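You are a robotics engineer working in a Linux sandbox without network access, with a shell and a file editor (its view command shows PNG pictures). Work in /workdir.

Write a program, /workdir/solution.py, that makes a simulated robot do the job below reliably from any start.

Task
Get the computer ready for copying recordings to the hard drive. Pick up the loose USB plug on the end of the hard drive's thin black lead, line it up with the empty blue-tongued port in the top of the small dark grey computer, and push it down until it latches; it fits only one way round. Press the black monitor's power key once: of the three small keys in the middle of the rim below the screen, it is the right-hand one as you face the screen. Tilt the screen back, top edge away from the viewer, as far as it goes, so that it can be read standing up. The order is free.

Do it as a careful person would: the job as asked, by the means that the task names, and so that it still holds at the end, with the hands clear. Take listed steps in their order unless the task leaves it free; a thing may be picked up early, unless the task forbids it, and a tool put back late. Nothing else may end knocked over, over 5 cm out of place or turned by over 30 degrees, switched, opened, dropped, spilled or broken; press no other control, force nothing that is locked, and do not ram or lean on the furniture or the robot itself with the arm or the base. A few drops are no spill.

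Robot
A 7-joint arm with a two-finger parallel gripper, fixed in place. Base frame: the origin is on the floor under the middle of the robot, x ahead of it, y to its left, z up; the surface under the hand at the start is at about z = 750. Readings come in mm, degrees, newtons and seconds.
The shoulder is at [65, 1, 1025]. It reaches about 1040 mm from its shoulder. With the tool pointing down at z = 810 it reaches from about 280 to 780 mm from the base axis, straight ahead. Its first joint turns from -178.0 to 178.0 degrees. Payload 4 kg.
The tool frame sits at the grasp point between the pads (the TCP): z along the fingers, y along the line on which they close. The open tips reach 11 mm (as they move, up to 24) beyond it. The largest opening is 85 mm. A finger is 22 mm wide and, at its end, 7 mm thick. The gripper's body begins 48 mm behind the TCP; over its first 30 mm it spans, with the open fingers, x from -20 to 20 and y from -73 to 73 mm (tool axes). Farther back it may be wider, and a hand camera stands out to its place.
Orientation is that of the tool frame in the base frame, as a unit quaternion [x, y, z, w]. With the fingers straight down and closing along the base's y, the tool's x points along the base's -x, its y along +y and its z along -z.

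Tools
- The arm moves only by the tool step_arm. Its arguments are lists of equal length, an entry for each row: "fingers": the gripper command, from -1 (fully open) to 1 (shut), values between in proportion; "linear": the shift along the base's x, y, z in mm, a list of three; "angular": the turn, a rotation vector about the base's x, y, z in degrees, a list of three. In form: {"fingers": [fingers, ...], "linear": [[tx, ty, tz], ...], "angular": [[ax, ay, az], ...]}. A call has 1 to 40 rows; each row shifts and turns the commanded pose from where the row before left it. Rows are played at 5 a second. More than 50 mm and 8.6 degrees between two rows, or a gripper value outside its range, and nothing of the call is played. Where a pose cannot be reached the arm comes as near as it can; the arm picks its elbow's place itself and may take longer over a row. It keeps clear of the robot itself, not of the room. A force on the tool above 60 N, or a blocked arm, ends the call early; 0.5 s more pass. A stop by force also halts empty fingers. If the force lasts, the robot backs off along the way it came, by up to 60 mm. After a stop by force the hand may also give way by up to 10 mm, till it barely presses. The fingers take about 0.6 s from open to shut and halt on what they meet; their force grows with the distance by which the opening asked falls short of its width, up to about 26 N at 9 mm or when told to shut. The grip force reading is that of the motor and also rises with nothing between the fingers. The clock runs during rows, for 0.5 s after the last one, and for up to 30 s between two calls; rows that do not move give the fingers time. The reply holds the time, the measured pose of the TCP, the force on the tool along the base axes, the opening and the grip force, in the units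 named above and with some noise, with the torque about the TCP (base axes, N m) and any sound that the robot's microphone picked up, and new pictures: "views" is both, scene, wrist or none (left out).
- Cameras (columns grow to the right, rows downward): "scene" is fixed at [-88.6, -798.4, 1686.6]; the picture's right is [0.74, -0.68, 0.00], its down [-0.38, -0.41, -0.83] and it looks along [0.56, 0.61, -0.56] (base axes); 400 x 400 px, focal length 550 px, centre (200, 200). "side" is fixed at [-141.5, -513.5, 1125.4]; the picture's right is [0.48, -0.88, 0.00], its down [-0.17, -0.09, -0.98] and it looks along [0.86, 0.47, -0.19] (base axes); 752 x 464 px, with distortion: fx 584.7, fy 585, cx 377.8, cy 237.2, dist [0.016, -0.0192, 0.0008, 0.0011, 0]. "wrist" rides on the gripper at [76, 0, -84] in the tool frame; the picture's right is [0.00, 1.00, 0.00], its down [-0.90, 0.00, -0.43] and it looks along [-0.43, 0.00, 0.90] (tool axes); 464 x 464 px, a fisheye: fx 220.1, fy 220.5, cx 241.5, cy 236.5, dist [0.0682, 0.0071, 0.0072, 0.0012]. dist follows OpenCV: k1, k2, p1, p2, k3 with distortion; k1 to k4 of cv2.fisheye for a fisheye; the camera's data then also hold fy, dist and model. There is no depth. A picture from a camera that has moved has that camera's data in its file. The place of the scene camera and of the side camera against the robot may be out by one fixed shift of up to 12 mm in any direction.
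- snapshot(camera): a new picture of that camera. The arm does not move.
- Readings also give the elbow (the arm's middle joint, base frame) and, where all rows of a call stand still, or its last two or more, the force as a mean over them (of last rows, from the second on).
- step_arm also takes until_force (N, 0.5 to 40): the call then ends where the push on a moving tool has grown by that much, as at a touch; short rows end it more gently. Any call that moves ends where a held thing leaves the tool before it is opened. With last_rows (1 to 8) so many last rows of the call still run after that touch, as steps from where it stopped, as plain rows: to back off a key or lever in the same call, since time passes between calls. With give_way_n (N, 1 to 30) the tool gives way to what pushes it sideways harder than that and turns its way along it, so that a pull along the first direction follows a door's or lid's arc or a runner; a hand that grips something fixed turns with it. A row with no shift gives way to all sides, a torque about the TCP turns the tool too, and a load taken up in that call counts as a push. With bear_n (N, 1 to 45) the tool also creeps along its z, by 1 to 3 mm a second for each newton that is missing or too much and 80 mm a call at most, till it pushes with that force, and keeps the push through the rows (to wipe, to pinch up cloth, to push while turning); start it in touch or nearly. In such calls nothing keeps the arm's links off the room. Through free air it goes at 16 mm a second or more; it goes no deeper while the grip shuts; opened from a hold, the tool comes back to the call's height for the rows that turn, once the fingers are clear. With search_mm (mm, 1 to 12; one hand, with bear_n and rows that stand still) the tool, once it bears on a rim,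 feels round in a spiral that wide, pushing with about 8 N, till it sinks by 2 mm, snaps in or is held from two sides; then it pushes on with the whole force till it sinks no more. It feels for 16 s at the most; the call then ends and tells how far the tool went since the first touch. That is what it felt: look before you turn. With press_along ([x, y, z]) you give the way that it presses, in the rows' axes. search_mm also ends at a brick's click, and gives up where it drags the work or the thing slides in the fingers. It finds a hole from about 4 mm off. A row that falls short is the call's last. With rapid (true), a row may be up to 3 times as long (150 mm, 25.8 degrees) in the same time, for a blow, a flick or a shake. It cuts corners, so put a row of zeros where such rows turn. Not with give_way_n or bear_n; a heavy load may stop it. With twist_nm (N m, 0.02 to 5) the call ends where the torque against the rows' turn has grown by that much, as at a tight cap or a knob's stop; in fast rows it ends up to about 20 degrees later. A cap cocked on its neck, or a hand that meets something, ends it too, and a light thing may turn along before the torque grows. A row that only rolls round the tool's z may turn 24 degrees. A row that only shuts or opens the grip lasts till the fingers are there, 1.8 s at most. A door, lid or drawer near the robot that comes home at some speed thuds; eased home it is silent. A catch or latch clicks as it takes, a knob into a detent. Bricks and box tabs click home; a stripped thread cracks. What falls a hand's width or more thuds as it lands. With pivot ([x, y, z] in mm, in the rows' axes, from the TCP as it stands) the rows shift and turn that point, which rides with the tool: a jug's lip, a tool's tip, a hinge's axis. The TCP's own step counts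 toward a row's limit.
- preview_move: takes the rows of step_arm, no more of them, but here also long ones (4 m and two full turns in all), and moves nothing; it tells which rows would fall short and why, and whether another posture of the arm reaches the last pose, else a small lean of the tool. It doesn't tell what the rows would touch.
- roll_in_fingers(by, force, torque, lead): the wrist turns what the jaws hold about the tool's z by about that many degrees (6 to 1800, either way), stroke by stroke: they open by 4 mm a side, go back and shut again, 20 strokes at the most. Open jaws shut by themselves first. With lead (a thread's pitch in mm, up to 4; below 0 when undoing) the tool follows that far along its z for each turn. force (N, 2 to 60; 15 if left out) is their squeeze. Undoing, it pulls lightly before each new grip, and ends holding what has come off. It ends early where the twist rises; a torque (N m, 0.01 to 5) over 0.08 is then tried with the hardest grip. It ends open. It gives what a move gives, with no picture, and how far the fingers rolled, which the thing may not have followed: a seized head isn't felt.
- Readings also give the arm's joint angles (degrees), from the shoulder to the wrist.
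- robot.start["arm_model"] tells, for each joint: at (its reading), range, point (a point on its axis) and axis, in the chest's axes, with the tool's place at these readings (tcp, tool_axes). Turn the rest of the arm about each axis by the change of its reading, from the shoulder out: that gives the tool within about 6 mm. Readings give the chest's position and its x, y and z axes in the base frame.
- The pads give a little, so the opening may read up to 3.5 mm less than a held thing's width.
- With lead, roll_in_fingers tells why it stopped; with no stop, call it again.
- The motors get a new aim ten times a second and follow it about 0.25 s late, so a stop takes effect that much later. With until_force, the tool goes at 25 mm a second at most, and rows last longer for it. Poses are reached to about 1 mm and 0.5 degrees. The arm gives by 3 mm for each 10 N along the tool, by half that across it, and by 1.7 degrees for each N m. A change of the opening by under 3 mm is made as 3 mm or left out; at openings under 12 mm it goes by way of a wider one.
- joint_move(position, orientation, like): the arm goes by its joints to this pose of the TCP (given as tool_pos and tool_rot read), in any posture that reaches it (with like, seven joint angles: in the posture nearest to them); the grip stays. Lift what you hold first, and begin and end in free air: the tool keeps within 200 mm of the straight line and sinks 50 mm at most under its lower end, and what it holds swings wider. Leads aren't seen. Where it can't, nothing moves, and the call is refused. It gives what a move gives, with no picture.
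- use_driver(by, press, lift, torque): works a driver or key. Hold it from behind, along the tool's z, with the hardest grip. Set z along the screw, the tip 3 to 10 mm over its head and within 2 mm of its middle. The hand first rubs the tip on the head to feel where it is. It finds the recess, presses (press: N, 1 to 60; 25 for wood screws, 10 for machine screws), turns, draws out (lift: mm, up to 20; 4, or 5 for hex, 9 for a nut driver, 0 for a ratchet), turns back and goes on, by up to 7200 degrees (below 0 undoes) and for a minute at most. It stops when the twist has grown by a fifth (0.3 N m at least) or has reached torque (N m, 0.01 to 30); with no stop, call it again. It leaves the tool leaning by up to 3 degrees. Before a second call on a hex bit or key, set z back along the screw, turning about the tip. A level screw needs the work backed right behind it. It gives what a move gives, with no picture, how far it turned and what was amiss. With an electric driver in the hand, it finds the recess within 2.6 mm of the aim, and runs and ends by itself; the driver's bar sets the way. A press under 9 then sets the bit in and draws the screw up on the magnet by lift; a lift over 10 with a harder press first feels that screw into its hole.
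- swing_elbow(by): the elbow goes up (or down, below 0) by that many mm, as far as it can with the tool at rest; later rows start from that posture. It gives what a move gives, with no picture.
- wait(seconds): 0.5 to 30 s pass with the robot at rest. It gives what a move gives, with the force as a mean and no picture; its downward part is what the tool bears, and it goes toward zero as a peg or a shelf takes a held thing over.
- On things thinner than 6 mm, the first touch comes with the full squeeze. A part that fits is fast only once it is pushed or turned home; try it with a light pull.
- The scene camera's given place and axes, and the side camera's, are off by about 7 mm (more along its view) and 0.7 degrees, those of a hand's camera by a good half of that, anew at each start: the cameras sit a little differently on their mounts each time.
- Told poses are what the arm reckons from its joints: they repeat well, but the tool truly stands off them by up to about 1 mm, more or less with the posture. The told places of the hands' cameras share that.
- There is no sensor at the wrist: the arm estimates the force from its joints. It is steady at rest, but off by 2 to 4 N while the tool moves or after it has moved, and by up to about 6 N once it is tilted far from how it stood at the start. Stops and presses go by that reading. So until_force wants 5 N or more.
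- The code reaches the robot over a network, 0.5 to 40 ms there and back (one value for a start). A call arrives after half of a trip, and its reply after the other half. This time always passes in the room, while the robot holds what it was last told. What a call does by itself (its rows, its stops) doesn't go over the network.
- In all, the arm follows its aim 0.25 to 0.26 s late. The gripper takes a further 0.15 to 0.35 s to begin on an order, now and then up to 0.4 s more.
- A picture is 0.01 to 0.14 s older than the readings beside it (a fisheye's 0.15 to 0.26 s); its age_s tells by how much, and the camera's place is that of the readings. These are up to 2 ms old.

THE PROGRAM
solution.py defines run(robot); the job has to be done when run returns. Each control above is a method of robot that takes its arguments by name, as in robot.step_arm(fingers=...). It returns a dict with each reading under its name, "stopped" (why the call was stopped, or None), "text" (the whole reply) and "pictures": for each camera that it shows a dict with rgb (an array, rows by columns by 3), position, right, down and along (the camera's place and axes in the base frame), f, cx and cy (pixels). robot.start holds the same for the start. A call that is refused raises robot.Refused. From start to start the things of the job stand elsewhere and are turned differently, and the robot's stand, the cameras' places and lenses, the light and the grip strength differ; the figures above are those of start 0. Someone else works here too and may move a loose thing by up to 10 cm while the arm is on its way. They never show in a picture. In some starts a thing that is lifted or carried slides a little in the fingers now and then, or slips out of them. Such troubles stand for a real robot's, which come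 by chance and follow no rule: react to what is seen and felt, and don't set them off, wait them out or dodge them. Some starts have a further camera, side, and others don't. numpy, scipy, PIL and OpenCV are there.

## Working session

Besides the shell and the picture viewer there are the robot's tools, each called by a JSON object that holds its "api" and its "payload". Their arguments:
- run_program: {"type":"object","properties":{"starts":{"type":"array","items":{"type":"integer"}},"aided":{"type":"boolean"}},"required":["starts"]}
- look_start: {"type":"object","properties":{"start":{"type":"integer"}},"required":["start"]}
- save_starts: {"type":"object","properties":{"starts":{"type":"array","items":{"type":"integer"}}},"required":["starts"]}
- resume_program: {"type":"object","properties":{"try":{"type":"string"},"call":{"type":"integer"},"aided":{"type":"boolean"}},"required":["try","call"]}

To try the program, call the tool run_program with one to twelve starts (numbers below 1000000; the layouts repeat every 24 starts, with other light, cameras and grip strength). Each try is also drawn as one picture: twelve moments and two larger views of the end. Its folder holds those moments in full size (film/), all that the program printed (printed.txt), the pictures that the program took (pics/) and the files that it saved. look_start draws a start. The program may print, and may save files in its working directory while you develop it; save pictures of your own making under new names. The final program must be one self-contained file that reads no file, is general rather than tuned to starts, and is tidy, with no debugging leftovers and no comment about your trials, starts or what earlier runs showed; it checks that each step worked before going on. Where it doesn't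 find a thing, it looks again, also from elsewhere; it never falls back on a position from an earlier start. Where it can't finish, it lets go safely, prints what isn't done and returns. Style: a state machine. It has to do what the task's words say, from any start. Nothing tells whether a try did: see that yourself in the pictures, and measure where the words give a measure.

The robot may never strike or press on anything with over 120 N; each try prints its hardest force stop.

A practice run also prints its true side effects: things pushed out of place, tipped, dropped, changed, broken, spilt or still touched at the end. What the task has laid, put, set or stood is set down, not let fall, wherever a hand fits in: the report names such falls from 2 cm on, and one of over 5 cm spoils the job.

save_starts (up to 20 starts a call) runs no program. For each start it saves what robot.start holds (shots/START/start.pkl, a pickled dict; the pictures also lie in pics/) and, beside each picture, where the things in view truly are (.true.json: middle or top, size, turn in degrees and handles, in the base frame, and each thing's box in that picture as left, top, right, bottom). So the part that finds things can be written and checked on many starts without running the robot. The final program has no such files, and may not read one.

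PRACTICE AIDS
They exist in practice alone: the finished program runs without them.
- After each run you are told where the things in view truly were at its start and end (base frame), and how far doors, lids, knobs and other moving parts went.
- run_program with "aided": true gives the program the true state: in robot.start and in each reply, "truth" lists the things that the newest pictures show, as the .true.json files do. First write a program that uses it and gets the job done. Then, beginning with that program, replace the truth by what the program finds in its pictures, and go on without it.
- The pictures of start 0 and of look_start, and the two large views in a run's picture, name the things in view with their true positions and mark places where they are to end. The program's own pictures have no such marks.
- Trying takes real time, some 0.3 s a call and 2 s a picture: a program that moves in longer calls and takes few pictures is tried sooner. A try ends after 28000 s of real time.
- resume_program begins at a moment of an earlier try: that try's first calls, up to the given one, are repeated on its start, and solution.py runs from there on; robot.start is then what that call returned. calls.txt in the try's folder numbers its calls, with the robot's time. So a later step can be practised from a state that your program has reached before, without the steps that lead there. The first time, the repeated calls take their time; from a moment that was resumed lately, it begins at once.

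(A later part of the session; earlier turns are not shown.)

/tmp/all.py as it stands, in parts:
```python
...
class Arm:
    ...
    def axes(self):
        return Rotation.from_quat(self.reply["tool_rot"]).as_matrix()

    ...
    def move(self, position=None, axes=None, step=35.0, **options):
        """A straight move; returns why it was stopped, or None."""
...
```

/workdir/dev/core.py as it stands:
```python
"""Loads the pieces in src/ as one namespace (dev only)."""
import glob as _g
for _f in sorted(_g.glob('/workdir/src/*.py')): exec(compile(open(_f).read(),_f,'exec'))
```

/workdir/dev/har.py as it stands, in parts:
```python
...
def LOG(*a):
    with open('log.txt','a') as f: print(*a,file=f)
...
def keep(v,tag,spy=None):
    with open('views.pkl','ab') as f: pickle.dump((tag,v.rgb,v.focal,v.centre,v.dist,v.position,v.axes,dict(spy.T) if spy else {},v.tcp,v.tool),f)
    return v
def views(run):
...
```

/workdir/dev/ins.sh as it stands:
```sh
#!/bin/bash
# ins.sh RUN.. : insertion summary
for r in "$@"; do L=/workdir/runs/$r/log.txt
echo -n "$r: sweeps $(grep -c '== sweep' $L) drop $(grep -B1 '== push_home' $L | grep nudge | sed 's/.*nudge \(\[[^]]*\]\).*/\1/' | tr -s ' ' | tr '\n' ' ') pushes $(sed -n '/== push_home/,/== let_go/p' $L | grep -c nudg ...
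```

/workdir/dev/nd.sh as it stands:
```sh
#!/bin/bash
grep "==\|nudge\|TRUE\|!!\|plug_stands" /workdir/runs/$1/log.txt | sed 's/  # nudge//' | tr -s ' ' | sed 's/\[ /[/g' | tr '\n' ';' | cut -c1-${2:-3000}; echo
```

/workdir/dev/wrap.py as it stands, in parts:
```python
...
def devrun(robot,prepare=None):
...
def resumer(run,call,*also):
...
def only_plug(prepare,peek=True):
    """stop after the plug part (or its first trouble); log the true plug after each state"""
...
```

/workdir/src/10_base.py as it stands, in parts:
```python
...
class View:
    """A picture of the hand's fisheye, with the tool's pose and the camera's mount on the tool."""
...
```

```bash
cd /workdir; dev/ins.sh $(cd runs; ls -d 071*) | cut -c4-130; for d in runs/071*; do echo -n "$(basename $d | cut -c10-) "; sed -n '/== bring_plug/,/== touch_top/p' $d/log.txt | grep "in tool\|find_port" | sed 's/.*\] \[/[/' | tr -s ' ' | tr '\n' ' ' | cut -c1-250; echo; done; sed -n '/== roll_plug/,/== seek_plug/p' runs/071_start261/log.txt | cut -c1-135 | head -60
```

```text
_start242: sweeps 1 drop [ 2.8 -0.4 -3.6]  pushes 10 last [ 2.7 -0.7 -13.2] [ 0.1 0.6 15.1]  L 0.24  port 0.63 heard: click'  
_start243: sweeps 1 drop [ 2.7 -0.4 -4.2]  pushes 9 last [ 2.3 -0.3 -13. ] [ 0.6 0.9 13.2]  L 0.29 0.19  port 0.59 heard: click
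_start249: sweeps 1 drop [-1.8 -0.1 -0.4]  pushes 10 last [-1.6 -0.3 -9.7] [-0.1 -0.1 16.1]  L 0.23  port 0.67 heard: click'  
_start252: sweeps 1 drop [-0.3 -0.1 -2.6]  pushes 9 last [ -0.1 0.5 -11.8] [-0.7 0.7 13.5]  L 0.38 0.21  port 0.43 heard: click
_start255: sweeps 1 drop [ 1.5 0.1 -2.5]  pushes 9 last [ 1.2 0.3 -11.9] [ 1.1 0.6 13.9]  L 0.34 0.25  port 0.51 heard: click' 
_start256: sweeps 1 drop [-0.4 0.2 -3.5]  pushes 10 last [ -0.4 0.7 -12.8] [ 1.6 -0.9 14.4]  L 0.2  port 0.64 heard: click'  
_start257: sweeps 1 drop [ 3.2 0. -2.8]  pushes 16 last [ 2.5 -1.3 -11.9] [ 3.3 0.9 22. ]  L 0.21  port 0.57 heard: click'  
_start258: sweeps 1 drop [ 1.8 -0.2 -3. ]  pushes 10 last [ 1.6 -0.4 -12.1] [ 2.5 0.1 13.8]  L 0.29  port 0.53 heard: click'  
_start261: sweeps 0 drop  pushes 0 last  L 0.19 0.01 0.02 0.02 -0.09 0.03 0.02 0.02 0.03 0.02 0.02 -0.33 -0.08 -0.01 -0.35 -0.0
_start262: sweeps 1 drop [-0.8 0.1 -2.4]  pushes 8 last [ -0.6 0.5 -11.9] [ 1.8 1. 11.7]  L 0.16  port 0.58 heard: click'  
_start263: sweeps 1 drop [-1.3 0.1 -2. ]  pushes 10 last [ -1.1 1.1 -11.4] [ 0.1 0.6 14.8]  L 0.2  port 0.62 heard: click'  
_start282: sweeps 1 drop [-0.5 -0.4 -4.4]  pushes 17 last [ 0.3 -0.1 -13.4] [ 1.9 3.3 20.8] 2.0 L 0.36 0.27 -0.01 -0.0  port 0.
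242 [993.0, 1032.0] in tool [-5.9 1.1 20. ]  # find_port 0.63 [820.4 166.9 880. ] 262.0 

243 [995.0, 1031.0] in tool [-5.6 0.3 21.1]  # find_port 0.59 [814.9 144.4 880. ] 263.0 

249 [990.0, 1030.0] in tool [-8.8 -0.5 20.8]  # find_port 0.67 [817.7 139.3 880. ] 278.0 

252 [991.0, 1030.0] in tool [-6.8 0.1 19.9]  # find_port 0.43 [ 624. -421.2 880. ] 238.0 

255 [992.0, 1030.0] in tool [-7.1 0.2 20.1]  # find_port 0.51 [828.3 111.8 880. ] 260.0 

256 [992.0, 1031.0] in tool [-6.4 -0.2 20.4]  # find_port 0.64 [835.1 117.2 880. ] 257.0 

257 [993.0, 1028.0] in tool [-7.6 -0.7 19.8]  # find_port 0.57 [824.3 100.4 880. ] 285.0 

258 [993.0, 1032.0] in tool [-6.8 0. 20.1]  # find_port 0.53 [742.5 361.4 880. ] 268.0 

261 [997.0, 1020.0] in tool [-7.3 0.5 22.9]  # find_port 0.62 [836.6 189.7 880. ] 265.0 

262 [991.0, 1031.0] in tool [-7.1 0. 20. ]  # find_port 0.58 [705.7 143.8 880. ] 272.0 

263 [991.0, 1031.0] in tool [-7.7 -0.1 19.8]  # find_port 0.62 [ 665.2 -500.7 880. ] 219.0 

282 [993.0, 1031.0] in tool [-6.2 -0.5 20.2]  # find_port 0.37 [741.4 360.8 880. ] 268.0 == find_port call 92 [748.0, 771.0] in tool [-416.3 -142.7 -57.1]  # find_port 0.8 [741.6 361. 880. ] 268.0  # find_port 0.57 [922.7 303.5 880. ] 448.0 [748.0, 771.0

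== roll_plug call 52
53 step_ 121.4 [502.5, 218.7, 835.4] F [-0.1, -0.9, 0.4] o 15.6 0.0 q [27, 38, 2, 94, -1, 48, -119]   
54 step_ 123.1 [515.8, 133.8, 803.2] F [0.0, 0.1, 1.4] o 15.6 0.0 q [10, 58, -1, 65, -8, 85, -105]   
55 step_ 124.5 [515.7, 133.5, 782.5] F [0.6, 0.3, 1.0] o 15.6 0.0 q [11, 60, -1, 65, -7, 83, -104]   
56 step_ 126.1 [517.4, 133.4, 780.2] F [0.2, -1.1, 8.6] o 16.4 1.9 q [10, 61, -1, 65, -8, 84, -104]   
57 step_ 130.8 [501.4, 135.2, 777.4] F [-0.9, -0.6, 9.3] o 16.4 2.7 q [11, 59, -1, 69, -8, 81, -104]   
58 step_ 132.7 [501.8, 135.3, 777.1] F [-0.4, -0.6, 7.2] o 15.2 34.6 q [11, 59, -1, 69, -8, 81, -104]   
59 step_ 134.5 [489.3, 136.6, 781.2] F [1.3, -0.4, 0.5] o 15.2 34.8 q [20, 40, 4, 105, -4, 35, -110]   
60 step_ 135.2 [489.4, 136.5, 784.3] F [1.6, -0.5, 0.6] o 14.8 35.1 q [20, 39, 4, 105, -4, 35, -110]   
== bed_plug call 60
61 step_ 137.3 [490.2, 136.9, 776.6] F [-3.9, -0.2, 19.3] o 14.8 34.5 q [20, 40, 4, 106, -4, 34, -110]   
62 step_ 141.4 [491.3, 137.4, 773.8] F [-2.1, -0.4, 17.3] o 14.8 34.6 q [21, 41, 5, 105, -5, 34, -109]   
63 step_ 142.6 [491.3, 137.4, 773.8] F [0.1, 0.4, 7.9] o 14.8 34.8 q [21, 41, 5, 105, -6, 34, -109]   
== bring_plug call 63
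64 step_ 144.5 [490.1, 136.0, 849.2] F [1.0, -1.2, 0.1] o 14.8 34.5 q [22, 32, 7, 102, -5, 45, -110]   
65 step_ 145.2 [491.6, 137.6, 854.4] F [1.6, -1.7, -1.4] o 14.8 35.6 q [23, 32, 7, 102, -5, 46, -110]   
66 step_ 149.4 [492.6, 87.5, 909.9] F [0.0, -1.3, -0.8] o 15.2 35.1 q [-4, 28, -22, 99, 12, 55, -13]   
67 step_ 153.2 [766.2, 135.4, 1029.6] F [-0.8, -1.6, 1.2] o 14.8 34.9 q [5, 31, -10, 88, 23, 14, -21]   
68 step_ 154.4 [766.0, 135.4, 1029.8] F [-0.8, -1.5, 1.6] o 14.8 35.1 q [5, 31, -10, 88, 23, 14, -21]   PIC
  # plug [778.0, 137.0, 1009.0] [997.0, 1020.0] in tool [-7.3  0.5 22.9]
  # drive [692.0, -72.0, 758.0] -93.0
  # find_port 0.62 [836.6 189.7 880. ] 265.0
69 joint 157.5 [799.3, 262.0, 983.6] F [1.6, -1.5, 2.9] o 14.8 35.0 q [17, 44, -4, 96, -6, -29, -5]   
70 joint 160.4 [766.5, 196.1, 959.4] F [-0.7, -1.3, 1.4] o 14.8 34.9 q [30, 57, 2, 104, -36, -73, 10]   
71 step_ 161.9 [816.3, 192.0, 935.3] F [0.2, 0.1, 1.8] o 14.8 35.0 q [28, 62, 3, 94, -34, -68, 11]   
== touch_top call 71
72 step_ 163.1 [826.5, 191.5, 924.7] F [1.7, -1.9, 1.7] o 14.8 34.9 q [27, 64, 2, 92, -33, -68, 11]   
73 step_ 171.6 [827.1, 191.9, 896.5] F [-0.3, -1.3, 6.1] o 14.8 34.4 q [27, 68, 2, 90, -33, -70, 10]   
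  # nudge [ 10.9   0.9 -13.3] [-2.   0.4  4.4] 
!! touch_top the plug has shifted in the fingers
== recover call 73
74 step_ 173.3 [826.8, 192.3, 923.9] F [0.5, -1.2, -0.9] o 14.8 33.8 q [27, 64, 3, 92, -33, -68, 11]   
75 step_ 174.1 [827.4, 191.3, 925.8] F [0.9, -1.1, 0.1] o 14.8 34.9 q [27, 64, 3, 92, -33, -68, 11]   
76 joint 176.9 [841.6, 216.3, 974.4] F [0.7, -1.9, 1.4] o 14.8 34.7 q [18, 47, 1, 90, -14, -27, 3]   
77 joint 179.6 [765.3, 134.3, 1030.7] F [1.1, 0.3, 1.1] o 14.8 34.9 q [11, 30, 0, 88, 4, 13, -4]   
78 step_ 180.4 [766.3, 135.1, 1028.9] F [0.7, 0.2, 2.5] o 14.8 34.5 q [11, 30, 0, 88, 4, 13, -4]   
79 step_ 184.1 [492.1, 87.4, 909.6] F [1.2, -0.6, -0.9] o 14.8 34.8 q [10, 26, -3, 99, 2, 55, -3]   
80 step_ 188.2 [491.4, 138.0, 853.3] F [1.0, 0.0, 1.3] o 14.8 35.0 q [34, 34, 24, 102, -17, 48, -98]   
81 step_ 189.6 [492.0, 138.5, 797.5] F [1.8, 0.9, 8.3] o 14.8 35.2 q [32, 39, 21, 106, -21, 38, -96]   
82 step_ 190.3 [492.9, 138.1, 796.3] F [0.9, 1.7, 11.0] o 14.8 35.1 q [32, 39, 21, 105, -21, 39, -95]   
83 step_ 191.0 [492.9, 138.0, 796.1] F [1.7, 2.5, 15.2] o 14.8 34.9 q [31, 39, 21, 105, -21, 39, -95]   
84 step_ 192.8 [492.6, 138.5, 791.3] F [-0.3, 0.3, 4.5] o 14.8 34.7 q [32, 40, 21, 105, -21, 38, -95] stopped in row 6: the force on th
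85 step_ 195.5 [492.3, 138.6, 792.2] F [0.1, -0.9, 0.0] o 30.8 0.0 q [32, 40, 21, 105, -21, 38, -95]   
86 step_ 197.1 [492.8, 138.2, 845.6] F [0.4, -1.0, 1.3] o 30.8 0.0 q [34, 34, 24, 103, -18, 46, -98]   
87 step_ 197.8 [491.3, 138.1, 846.6] F [1.0, -1.5, 0.7] o 30.8 0.0 q [34, 34, 24, 103, -18, 46, -98]   
88 step_ 198.7 [491.5, 138.4, 887.2] F [0.1, -1.5, 0.6] o 30.8 0.0 q [35, 30, 25, 100, -16, 52, -100]   
89 step_ 200.8 [491.5, 138.4, 886.8] F [-0.1, -1.5, 0.3] o 85.2 0.1 q [35, 30, 25, 100, -16, 52, -100]   
90 step_ 202.4 [491.4, 138.4, 886.8] F [-0.2, -1.5, 0.3] o 85.2 0.1 q [35, 30, 25, 100, -16, 52, -100]   
91 step_ 203.9 [491.0, 138.3, 942.5] F [1.0, -1.7, -1.3] o 85.2 0.1 q [36, 26, 27, 96, -13, 61, -102]   
92 step_ 204.8 [490.7, 138.2, 982.1] F [-0.7, -1.4, -0.4] o 85.2 0.0 q [37, 23, 28, 91, -11, 68, -103]   
93 step_ 206.4 [490.9, 138.1, 982.0] F [-0.7, -1.5, -0.5] o 85.2 0.0 q [37, 23, 28, 91, -11, 68, -103]   
== next_part call 93
== find_port call 93
== seek_plug call 93
```

```bash
cd /workdir && cat > solution.py <<'EOF'
import sys; sys.path.insert(0,'/workdir/dev')
from wrap import *
def truth(job,tag=''):
    r=job.arm.reply; t={x['name']:x for x in r['truth']}.get('hard drive plug'); a=job.arm
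    keep(core.View(r['pictures']['wrist'],a.position,a.axes,a.mount),'hand',job.robot)
    LOG('  # TRUE',tag,r['time'],a.position,a.force,a.opening,t and (a.axes.T@(t['centre']-a.position),t['tilt'],t['yaw']),'lean',round(np.degrees(np.arccos(-a.axes[2,2]))))
def carry(self,position,axes,step):
    a=self.arm; p0,R0=a.position,a.axes; rv=core.Rotation.from_matrix(axes@R0.T).as_rotvec()
    n=int(max(np.linalg.norm(position-p0)/60,np.degrees(np.linalg.norm(rv))/20))+1
    for k in range(1,n+1):
        a.move(p0+(position-p0)*k/n,core.Rotation.from_rotvec(rv*k/n).as_matrix()@R0,step,views='wrist'); truth(self)
    self.trail.append((position,axes))
core.Job.carry=carry
def run(robot): devrun(robot,only_plug(resumer('071_start261',63)))
EOF
python3 - <<'EOF'
import sys; sys.path.insert(0,'/workdir/dev')
from har import *; from mont import *
V=views('071_start261'); print([(i,v.tag) for i,v in enumerate(V)][:20])
EOF
```

```text
[(0, 'survey'), (1, 'survey'), (2, 'survey'), (3, 'survey'), (4, 'find_port'), (5, 'find_port'), (6, 'seek_plug'), (7, 'seek_plug'), (8, 'choose_spot'), (9, 'shift_plug'), (10, 'shift_plug'), (11, 'check_lie'), (12, 'view_plug'), (13, 'bring_plug'), (14, 'seek_plug'), (15, 'seek_plug'), (16, 'seek_plug'), (17, 'seek_plug'), (18, 'seek_plug'), (19, 'seek_plug')]
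```

{"api": "resume_program", "payload": {"try": "071_start261", "call": 63, "aided": true}}

```text
start 261: the program ran to its end; ended at 145 s after 2 calls; force stops 0; side effects: usb plug is still touched; picture: runs/072_start261/film.png
truly, at the start (base frame, mm): hard drive plug middle [442.0, -209.0, 757.0], turned 33.0 degrees; small computer middle [905.0, 158.0, 815.0], turned -95.0 degrees; monitor screen middle [636.0, -384.0, 962.0], turned to 0.0 degrees (shut -15.0, open 4.0); hard drive lead middle [540.0, -77.0, 753.0]; spruce ukulele e string tuning peg middle [548.0, 289.0, 765.0], turned to 0.0 degrees (shut 0.0, open 360.0); external hard drive middle [690.0, -75.0, 758.0], turned -90.0 degrees; spruce ukulele a string tuning peg middle [548.0, 323.0, 774.0], turned to 0.0 degrees (shut 0.0, open 360.0)
truly, at the end (base frame, mm): hard drive plug middle [493.0, 144.0, 832.0], turned 174.0 degrees; small computer middle [905.0, 158.0, 815.0], turned -95.0 degrees; monitor screen middle [636.0, -384.0, 962.0], turned to 0.0 degrees (shut -15.0, open 4.0); hard drive lead middle [582.0, 19.0, 787.0]; spruce ukulele a string tuning peg middle [548.0, 323.0, 774.0], turned to 0.0 degrees (shut 0.0, open 360.0); capo lever middle [739.0, 215.0, 755.0], turned to 0.0 degrees (shut 0.0, open -24.0); ukulele capo middle [732.0, 242.0, 755.0], turned -90.0 degrees; external hard drive middle [690.0, -75.0, 758.0], turned -90.0 degrees; wax tin lid middle [785.0, 385.0, 768.0], turned -90.0 degrees; wax tin middle [785.0, 385.0, 760.0], turned -90.0 degrees; monitor video lead middle [781.0, -124.0, 786.0]; monitor cord middle [758.0, -209.0, 763.0]
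truly, parts that move: monitor screen turns from -15 (shut) to 4 (open) degrees: 0 at the start, 0 to 0 on the way, 0 at the end; spruce ukulele e string tuning peg turns from 0 (shut) to 360 (open) degrees: 0 at the start, 0 to 0 on the way, 0 at the end; spruce ukulele a string tuning peg turns from 0 (shut) to 360 (open) degrees: 0 at the start, 0 to 0 on the way, 0 at the end; capo lever turns from 0 (shut) to -24 (open) degrees: 0 at the start, 0 to 0 on the way, 0 at the end; spruce ukulele a string slides from 0 (shut) to 3 (open) mm: 0 at the start, 0 to 0 on the way, 0 at the end; spruce ukulele e string slides from 0 (shut) to 3 (open) mm: 0 at the start, 0 to 0 on the way, 0 at the end; spruce ukulele c string slides from 0 (shut) to 3 (open) mm: 0 at the start, 0 to 0 on the way, 0 at the end; spruce ukulele g string slides from 0 (shut) to 3 (open) mm: 0 at the start, 0 to 0 on the way, 0 at the end
solution.py:6: RuntimeWarning: invalid value encountered in arccos
  LOG('  # TRUE',tag,r['time'],a.position,a.force,a.opening,t and (a.axes.T@(t['centre']-a.position),t['tilt'],t['yaw']),'lean',round(np.degrees(np.arccos(-a.axes[2,2]))))
CRASH
```

```bash
cd /workdir && grep "TRUE\|!!\|CRASH\|Error" runs/072_start261/log.txt | cut -c1-170; dev/nd.sh 072_start261 100000 | sed 's/.*== touch_top/TT/' | cut -c1-500
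```

```text
  # TRUE  144.1 [489.8 136.4 809.7] [ 0.2 -1.   0.6] 14.8 (array([-7. , -1.3, 19.7]), 91, 174.0) lean 1
CRASH Traceback (most recent call last):
    LOG('  # TRUE',tag,r['time'],a.position,a.force,a.opening,t and (a.axes.T@(t['centre']-a.position),t['tilt'],t['yaw']),'lean',round(np.degrees(np.arccos(-a.axes[2,2])
ValueError: cannot convert float NaN to integer
== bring_plug call 0; # TRUE 144.1 [489.8 136.4 809.7] [0.2 -1. 0.6] 14.8 (array([-7. , -1.3, 19.7]), 91, 174.0) lean 1; LOG(' # TRUE',tag,r['time'],a.position,a.force,a.opening,t and (a.axes.T@(t['centre']-a.position),t['tilt'],t['yaw']),'lean',round(np.degrees(np.arccos(-a.axes[2,2]))));
```

```bash
cd /workdir && sed -i 's/np.arccos(-a.axes\[2,2\])/np.arccos(min(1,-a.axes[2,2]))/' solution.py && cp solution.py dev/exp_carry.py
```

```text
(no output)
```

{"api": "resume_program", "payload": {"try": "071_start261", "call": 63, "aided": true}}

```text
start 261: the program ran to its end; ended at 176 s after 20 calls; force stops 0; side effects: usb plug is still touched; picture: runs/073_start261/film.png
truly, at the start (base frame, mm): hard drive plug middle [442.0, -209.0, 757.0], turned 33.0 degrees; small computer middle [905.0, 158.0, 815.0], turned -95.0 degrees; monitor screen middle [636.0, -384.0, 962.0], turned to 0.0 degrees (shut -15.0, open 4.0); hard drive lead middle [540.0, -77.0, 753.0]; spruce ukulele e string tuning peg middle [548.0, 289.0, 765.0], turned to 0.0 degrees (shut 0.0, open 360.0); external hard drive middle [690.0, -75.0, 758.0], turned -90.0 degrees; spruce ukulele a string tuning peg middle [548.0, 323.0, 774.0], turned to 0.0 degrees (shut 0.0, open 360.0)
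truly, at the end (base frame, mm): hard drive plug middle [850.0, 189.0, 895.0], turned -96.0 degrees; small computer middle [905.0, 158.0, 815.0], turned -95.0 degrees; monitor screen middle [636.0, -384.0, 962.0], turned to 0.0 degrees (shut -15.0, open 4.0); computer power button middle [832.0, 122.0, 881.0], slid to -0.0 (shut 0.0, open 2.0); hard drive lead middle [783.0, 125.0, 829.0]; video plug middle [959.0, 82.0, 895.0], turned -95.0 degrees; capo lever middle [739.0, 215.0, 755.0], turned to 0.0 degrees (shut 0.0, open -24.0); ukulele capo middle [732.0, 242.0, 755.0], turned -90.0 degrees; stubby screwdriver middle [925.0, 320.0, 766.0], turned -65.0 degrees; wax tin lid middle [785.0, 385.0, 768.0], turned -90.0 degrees; wax tin middle [785.0, 385.0, 760.0], turned -90.0 degrees; external hard drive middle [729.0, -28.0, 758.0], turned -145.0 degrees; computer cord middle [1013.0, -7.0, 792.0]; spruce ukulele a string tuning peg middle [548.0, 323.0, 774.0], turned to 0.0 degrees (shut 0.0, open 360.0); monitor video lead middle [781.0, -124.0, 786.0]; polishing sponge middle [785.0, 510.0, 764.0]
truly, parts that move: monitor screen turns from -15 (shut) to 4 (open) degrees: 0 at the start, 0 to 0 on the way, 0 at the end; spruce ukulele e string tuning peg turns from 0 (shut) to 360 (open) degrees: 0 at the start, 0 to 0 on the way, 0 at the end; spruce ukulele a string tuning peg turns from 0 (shut) to 360 (open) degrees: 0 at the start, 0 to 0 on the way, 0 at the end; capo lever turns from 0 (shut) to -24 (open) degrees: 0 at the start, 0 to 0 on the way, 0 at the end; spruce ukulele e string slides from 0 (shut) to 3 (open) mm: 0 at the start, 0 to 0 on the way, 0 at the end; spruce ukulele c string slides from 0 (shut) to 3 (open) mm: 0 at the start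, 0 to 0 on the way, 0 at the end; spruce ukulele c string tuning peg turns from 0 (shut) to 360 (open) degrees: -0 at the start, -0 to -0 on the way, -0 at the end; spruce ukulele g string tuning peg turns from 0 (shut) to 360 (open) degrees: -0 at the start, -0 to -0 on the way, -0 at the end
touch_top the plug has shifted in the fingers
END ['the plug is not latched in its port', 'the power key is not pressed', 'the screen is not tilted back']
```

```bash
cd /workdir && grep "TRUE\|!!\|CRASH\|Error" runs/073_start261/log.txt | cut -c1-170; dev/nd.sh 073_start261 100000 | sed 's/.*== touch_top/TT/' | cut -c1-500
```

```text
  # TRUE  144.0 [489.7 136.5 809.8] [ 0.4 -0.8  0.4] 14.8 (array([-6.8, -1.5, 19.8]), 91, 174.0) lean 0
  # TRUE  145.4 [490.2 136.3 851.8] [ 1.2 -0.7 -1.1] 14.8 (array([-7. , -0.9, 19.8]), 91, 174.0) lean 0
  # TRUE  146.5 [490.4 128.2 859.9] [ 0.  -0.7 -0.3] 14.8 (array([-6.8, -0.8, 19.9]), 91, -169.0) lean 1
  # TRUE  147.7 [491.6 119.5 870.4] [ 0.7 -1.8  0.4] 14.8 (array([-6.1, -0.4, 19.4]), 91, -151.0) lean 0
  # TRUE  148.8 [491.1 111.5 880.8] [ 0.5  0.2 -0.7] 14.8 (array([-6.2, -0.5, 19.8]), 91, -133.0) lean 0
  # TRUE  150.0 [491.8 103.2 891.1] [ 0.7  0.1 -0.6] 15.6 (array([-6.4,  0.1, 21.1]), 114, -114.0) lean 0
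  # TRUE  151.1 [492.1  94.8 900.4] [ 1.2 -0.9 -0.6] 15.2 (array([-8.3, -0.2, 23.3]), 140, -97.0) lean 0
  # TRUE  152.2 [492.3  86.7 910. ] [ 0.  -0.6 -0.3] 15.2 (array([-8.3,  0.2, 23.1]), 141, -79.0) lean 0
  # TRUE  153.5 [538.6  95.  929.6] [-1.  -0.4  0.5] 15.2 (array([-7.8,  0.1, 22.8]), 133, -80.0) lean 8
  # TRUE  154.7 [583.6 102.9 949.5] [-0.1 -0.9 -0.4] 15.2 (array([-7.2,  0.7, 22.4]), 125, -80.0) lean 16
  # TRUE  155.8 [628.5 110.9 969.8] [1.1 0.1 0.2] 15.2 (array([-8.1,  0.2, 22.4]), 117, -80.0) lean 24
  # TRUE  157.0 [675.  118.6 990.5] [ 2.4 -1.3  2.2] 15.2 (array([-7.3,  0.6, 23.1]), 109, -80.0) lean 32
  # TRUE  158.1 [ 720.9  127.3 1010.4] [-0.5 -0.2 -0.2] 15.2 (array([-7.4,  0.9, 23. ]), 101, -81.0) lean 40
  # TRUE  159.3 [ 765.8  134.9 1030.1] [-0.8 -0.5  2.5] 15.2 (array([-7.5,  1.2, 23.2]), 93, -81.0) lean 48
!! touch_top the plug has shifted in the fingers
TT call 18; [9.9 1. -7.8] [0.6 0.9 1.5] ;!! touch_top the plug has shifted in the fingers;== stop call 20;
```

```bash
cd /workdir && ls && wc -l src/*.py && cat src/00_doc.py src/10_base.py src/20_arm.py
```

```text
dev
pics
runs
shots
solution.py
src
start0
view
    6 src/00_doc.py
  112 src/10_base.py
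  146 src/20_arm.py
  111 src/25_plan.py
  114 src/30_tops.py
   97 src/40_plug.py
  621 src/60_job.py
 1207 total
"""Plugs the hard drive into the computer, presses the monitor's power key and tilts the screen back.

Everything is found with the hand camera. The plug is first laid on a bare spot and gripped anew, so that it
points down when the hand reaches out to the port; the last millimetres to the port are felt, not seen.
Lengths are in mm, angles in degrees and forces in N.
"""
import collections
import contextlib
import itertools

import cv2
import numpy as np
from scipy import ndimage
from scipy.optimize import least_squares
from scipy.spatial.transform import Rotation

UP = np.array([0.0, 0.0, 1.0])
DESK = 750.0


# ---------------------------------------------------------------- geometry

def unit(v):
    v = np.asarray(v, float)
    return v / np.linalg.norm(v)


def level(v):
    """The horizontal part of a vector."""
    return np.asarray(v, float) * [1, 1, 0]


def heading(deg):
    return np.array([np.cos(np.radians(deg)), np.sin(np.radians(deg)), 0.0])


def azimuth(v):
    return np.degrees(np.arctan2(v[1], v[0]))


def wrap(deg):
    return (deg + 180) % 360 - 180


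def turn(axis, deg):
    return Rotation.from_rotvec(unit(axis) * np.radians(deg)).as_matrix()


def frame(z, x):
    """Tool axes (as columns) with the fingers along z and the camera on the side x."""
    z = unit(z)
    x = unit(np.asarray(x, float) - z * np.dot(x, z))
    return np.column_stack([x, np.cross(z, x), z])


def leaning(az, lean):
    """Tool axes that point down, raised by `lean` degrees toward `az`, with the camera on top."""
    return turn(heading(az - 90), lean) @ frame(-UP, heading(az))


def corners(*spans):
    return np.array(list(itertools.product(*spans)), float)


# ---------------------------------------------------------------- cameras

# Corner points (tool frame) of what the hand camera sees of an open finger, and of the palm.
FINGER_OUTLINES = [corners((-12, 12), (41, 53), (13, -28)),
                   np.vstack([corners((20,), (36, 76), (-26,)), corners((20,), (4, 90), (-80,))])]
PALM_OUTLINE = corners((22,), (-45, 45), (-66, -95))


class View:
    """A picture of the hand's fisheye, with the tool's pose and the camera's mount on the tool."""

    def __init__(self, picture, tcp, tool, mount):
        self.picture, self.rgb = picture, picture["rgb"]
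        self.focal = np.array([picture["f"], picture["fy"]])
        self.centre = np.array([picture["cx"], picture["cy"]]) - 0.5
        self.dist = picture["dist"]
        self.tcp, self.tool = tcp, tool
        self.position, self.axes = tcp + tool @ mount[0], tool @ mount[1]

    def clear(self):
        """1 where the picture shows the room, 0 on the lens's rim and on the open hand."""
        mask = np.zeros(self.rgb.shape[:2], np.float32)
        cv2.circle(mask, np.rint(self.centre).astype(int).tolist(), int(1.15 * self.focal[0]), 1, -1)
        for outline in [PALM_OUTLINE] + [o * [1, side, 1] for o in FINGER_OUTLINES for side in (-1, 1)]:
            hull = cv2.convexHull(np.rint(self.project(self.tcp + outline @ self.tool.T)).astype(np.int32))
            cv2.fillConvexPoly(mask, hull, 0)
        return cv2.erode(mask, np.ones((7, 7)), borderValue=0)

    def project(self, points):
        q = (np.asarray(points, float) - self.position) @ self.axes
        r = np.hypot(q[..., 0], q[..., 1]) + 1e-9
        a = np.arctan2(r, q[..., 2])
        k, s = self.dist, a * a
        bent = a * (1 + s * (k[0] + s * (k[1] + s * (k[2] + s * k[3]))))
        return self.centre + self.focal * q[..., :2] * (bent / r)[..., None]

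    def sample(self, image, points):
        """The values of an image of this view at an array (rows, columns, 3) of points."""
        uv = self.project(points).astype(np.float32)
        return cv2.remap(image, uv[..., 0], uv[..., 1], cv2.INTER_LINEAR)

    def pixel_size(self, point):
        return np.linalg.norm(point - self.position) / self.focal[0]


def plane_grid(centre, half, step, ex=(1, 0, 0), ey=(0, 1, 0)):
    """Points of a square patch; columns run along ex and rows along ey."""
    n = int(round(half / step))
    s = np.arange(-n, n + 1) * step
    return centre + s[None, :, None] * np.asarray(ex) + s[:, None, None] * np.asarray(ey)


def blur(image, sigma):
    return cv2.GaussianBlur(image, (0, 0), sigma)


# ---------------------------------------------------------------- the arm and its camera

class Trouble(Exception):
    """A step did not work out as it should."""


class Unreachable(Trouble):
    """There is no free way to a pose; the arm has not moved."""


# The hand camera's nominal mount, and four holes in the open fingers' links (tool frame).
MOUNT = np.array([76.0, 0.0, -84.0])
MOUNT_AXES = turn([0, 1, 0], -25.5) @ np.array([[0, -1, 0], [1, 0, 0], [0, 0, 1.0]])
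LINK_HOLES = np.array([[18, -29.95, -54], [18, -24.2, -60.65], [18, 29.95, -54], [18, 24.2, -60.65]])


def mounting(error):
    """The camera's place and axes in the tool frame, given its shift (mm) and turn (degrees)."""
    return MOUNT + error[:3], MOUNT_AXES @ Rotation.from_rotvec(np.radians(error[3:])).as_matrix()


def mount_error(picture):
    """How far the camera sits off its nominal mount, from where it sees the holes."""
    def holes(error, shifts=0):
        return View(picture, np.zeros(3), np.eye(3), mounting(error)).project(LINK_HOLES - shifts)

    grey = np.log(picture["rgb"].astype(np.float32).mean(2) + 8)
    dark = blur(grey, 4.5) - blur(grey, 1.8)
    across = np.arange(-14, 14.1, 0.7)
    uv = holes(np.zeros(6), (corners(across, across, np.arange(-24, 24.1, 1.5)) @ MOUNT_AXES.T)[:, None])
    depth = ndimage.map_coordinates(dark, [uv[..., 1], uv[..., 0]], order=1)
    seen = []
    for u, v in np.rint(uv[(np.minimum(depth, 0.15).sum(1) + depth.min(1)).argmax()]).astype(int):
        row, col = np.unravel_index(dark[v - 4:v + 5, u - 4:u + 5].argmax(), (9, 9))
        u, v = u + col - 4, v + row - 4
        seen.append([u + summit(dark[v, u - 1:u + 2]), v + summit(dark[v - 1:v + 2, u])])
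    return least_squares(lambda e: np.r_[(holes(e) - seen).ravel() / 0.4, e[3:] / 0.25], np.zeros(6)).x


def summit(three):
    """Where the parabola through three neighbouring values peaks, counted from the middle one."""
    a, b, c = three
    return float(np.clip(0.5 * (a - c) / min(a - 2 * b + c, -1e-9), -1, 1))


class Arm:
    """Moves to absolute poses and keeps the latest readings."""

    def __init__(self, robot):
        self.robot, self.reply, self.fingers = robot, robot.start, -1.0
        self.mount, self.heard = mounting(np.zeros(6)), ""
        self.planner = Planner(robot.start)
        self.aim = self.position, self.axes

    @property
    def position(self):
        return np.array(self.reply["tool_pos"], float)

    @property
    def axes(self):
        return Rotation.from_quat(self.reply["tool_rot"]).as_matrix()

    @property
    def joints(self):
        return np.array(self.reply["joint angles"], float)

    @property
    def force(self):
        return np.array(self.reply["contact_force"], float)

    @property
    def opening(self):
        return self.reply["opening"]

    def rows(self, linear, angular, **options):
        self.reply = self.robot.step_arm(
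            fingers=[self.fingers] * len(linear), linear=np.asarray(linear).tolist(),
            angular=np.asarray(angular).tolist(), **options)
        self.heard += "".join(line for line in self.reply["text"].splitlines() if line.startswith("heard"))
        position, axes = self.aim
        for spin in Rotation.from_rotvec(np.radians(angular)).as_matrix():
            axes = spin @ axes
        self.aim = position + np.sum(linear, 0), axes
        if self.reply["stopped"] or "bear_n" in options or np.linalg.norm(self.aim[0] - self.position) > 8:
            self.aim = self.position, self.axes
        return self.reply["stopped"]

    def hold(self, count, **options):
        return self.rows(np.zeros((count, 3)), np.zeros((count, 3)), **options)

    def move(self, position=None, axes=None, step=35.0, **options):
        """A straight move; returns why it was stopped, or None."""
        self.aim = (self.aim[0] + self.position) / 2, self.axes
        shift = np.zeros(3) if position is None else position - self.aim[0]
        spin = np.zeros(3) if axes is None else np.degrees(
            Rotation.from_matrix(axes @ self.aim[1].T).as_rotvec())
        count = int(max(np.linalg.norm(shift) / step, np.linalg.norm(spin) / 6)) + 1
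        for done in range(0, count, 40):
            n = min(40, count - done)
            if self.rows([shift / count] * n, [spin / count] * n, **options):
                break
        return self.reply["stopped"]

    def go(self, position, axes=None, step=35.0):
        """A move through free air that has to arrive."""
        for _ in range(3):
            if self.move(position, axes, step):
                raise Trouble(self.reply["stopped"])
            if np.linalg.norm(position - self.position) < 1.5:
                return
            self.aim = self.position, self.axes
        if np.linalg.norm(position - self.position) > 5:
            raise Trouble("a pose is out of reach")

    def follow(self, route, position, axes):
        """Goes by the joints along a list of postures, the last of which reaches the given pose."""
        stops = []
        for a, b in zip(route, route[1:]):
            stops += list(np.linspace(a, b, int(np.abs(b - a).max() / 60) + 2)[1:])
        for joints in stops:
            place, turned = (position, axes) if joints is stops[-1] else self.planner.forward(joints)[:2]
            self.reply = self.robot.joint_move(
                position=place.tolist(), like=joints.tolist(),
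                orientation=Rotation.from_matrix(turned).as_quat().tolist())
            self.aim = self.position, self.axes
            if self.reply["stopped"] or np.linalg.norm(self.force) > 25:
                raise Trouble("the arm has met something on its way")

    def travel(self, position, axes, room=10):
        """Goes to a pose on a way that keeps clear of the known obstacles."""
        for goal in self.planner.postures(position, axes, self.joints, room):
            route = self.planner.route(self.joints, goal)
            if route:
                with contextlib.suppress(self.robot.Refused):
                    return self.follow(route, position, axes)
        raise Unreachable("no free way to a pose")

    def grip(self, opening, count=5):
        self.fingers = 1 - 2 * opening / 85
        return self.hold(count)

    def look(self):
        self.hold(3, views="wrist")
        return View(self.reply["pictures"]["wrist"], self.position, self.axes, self.mount)
```

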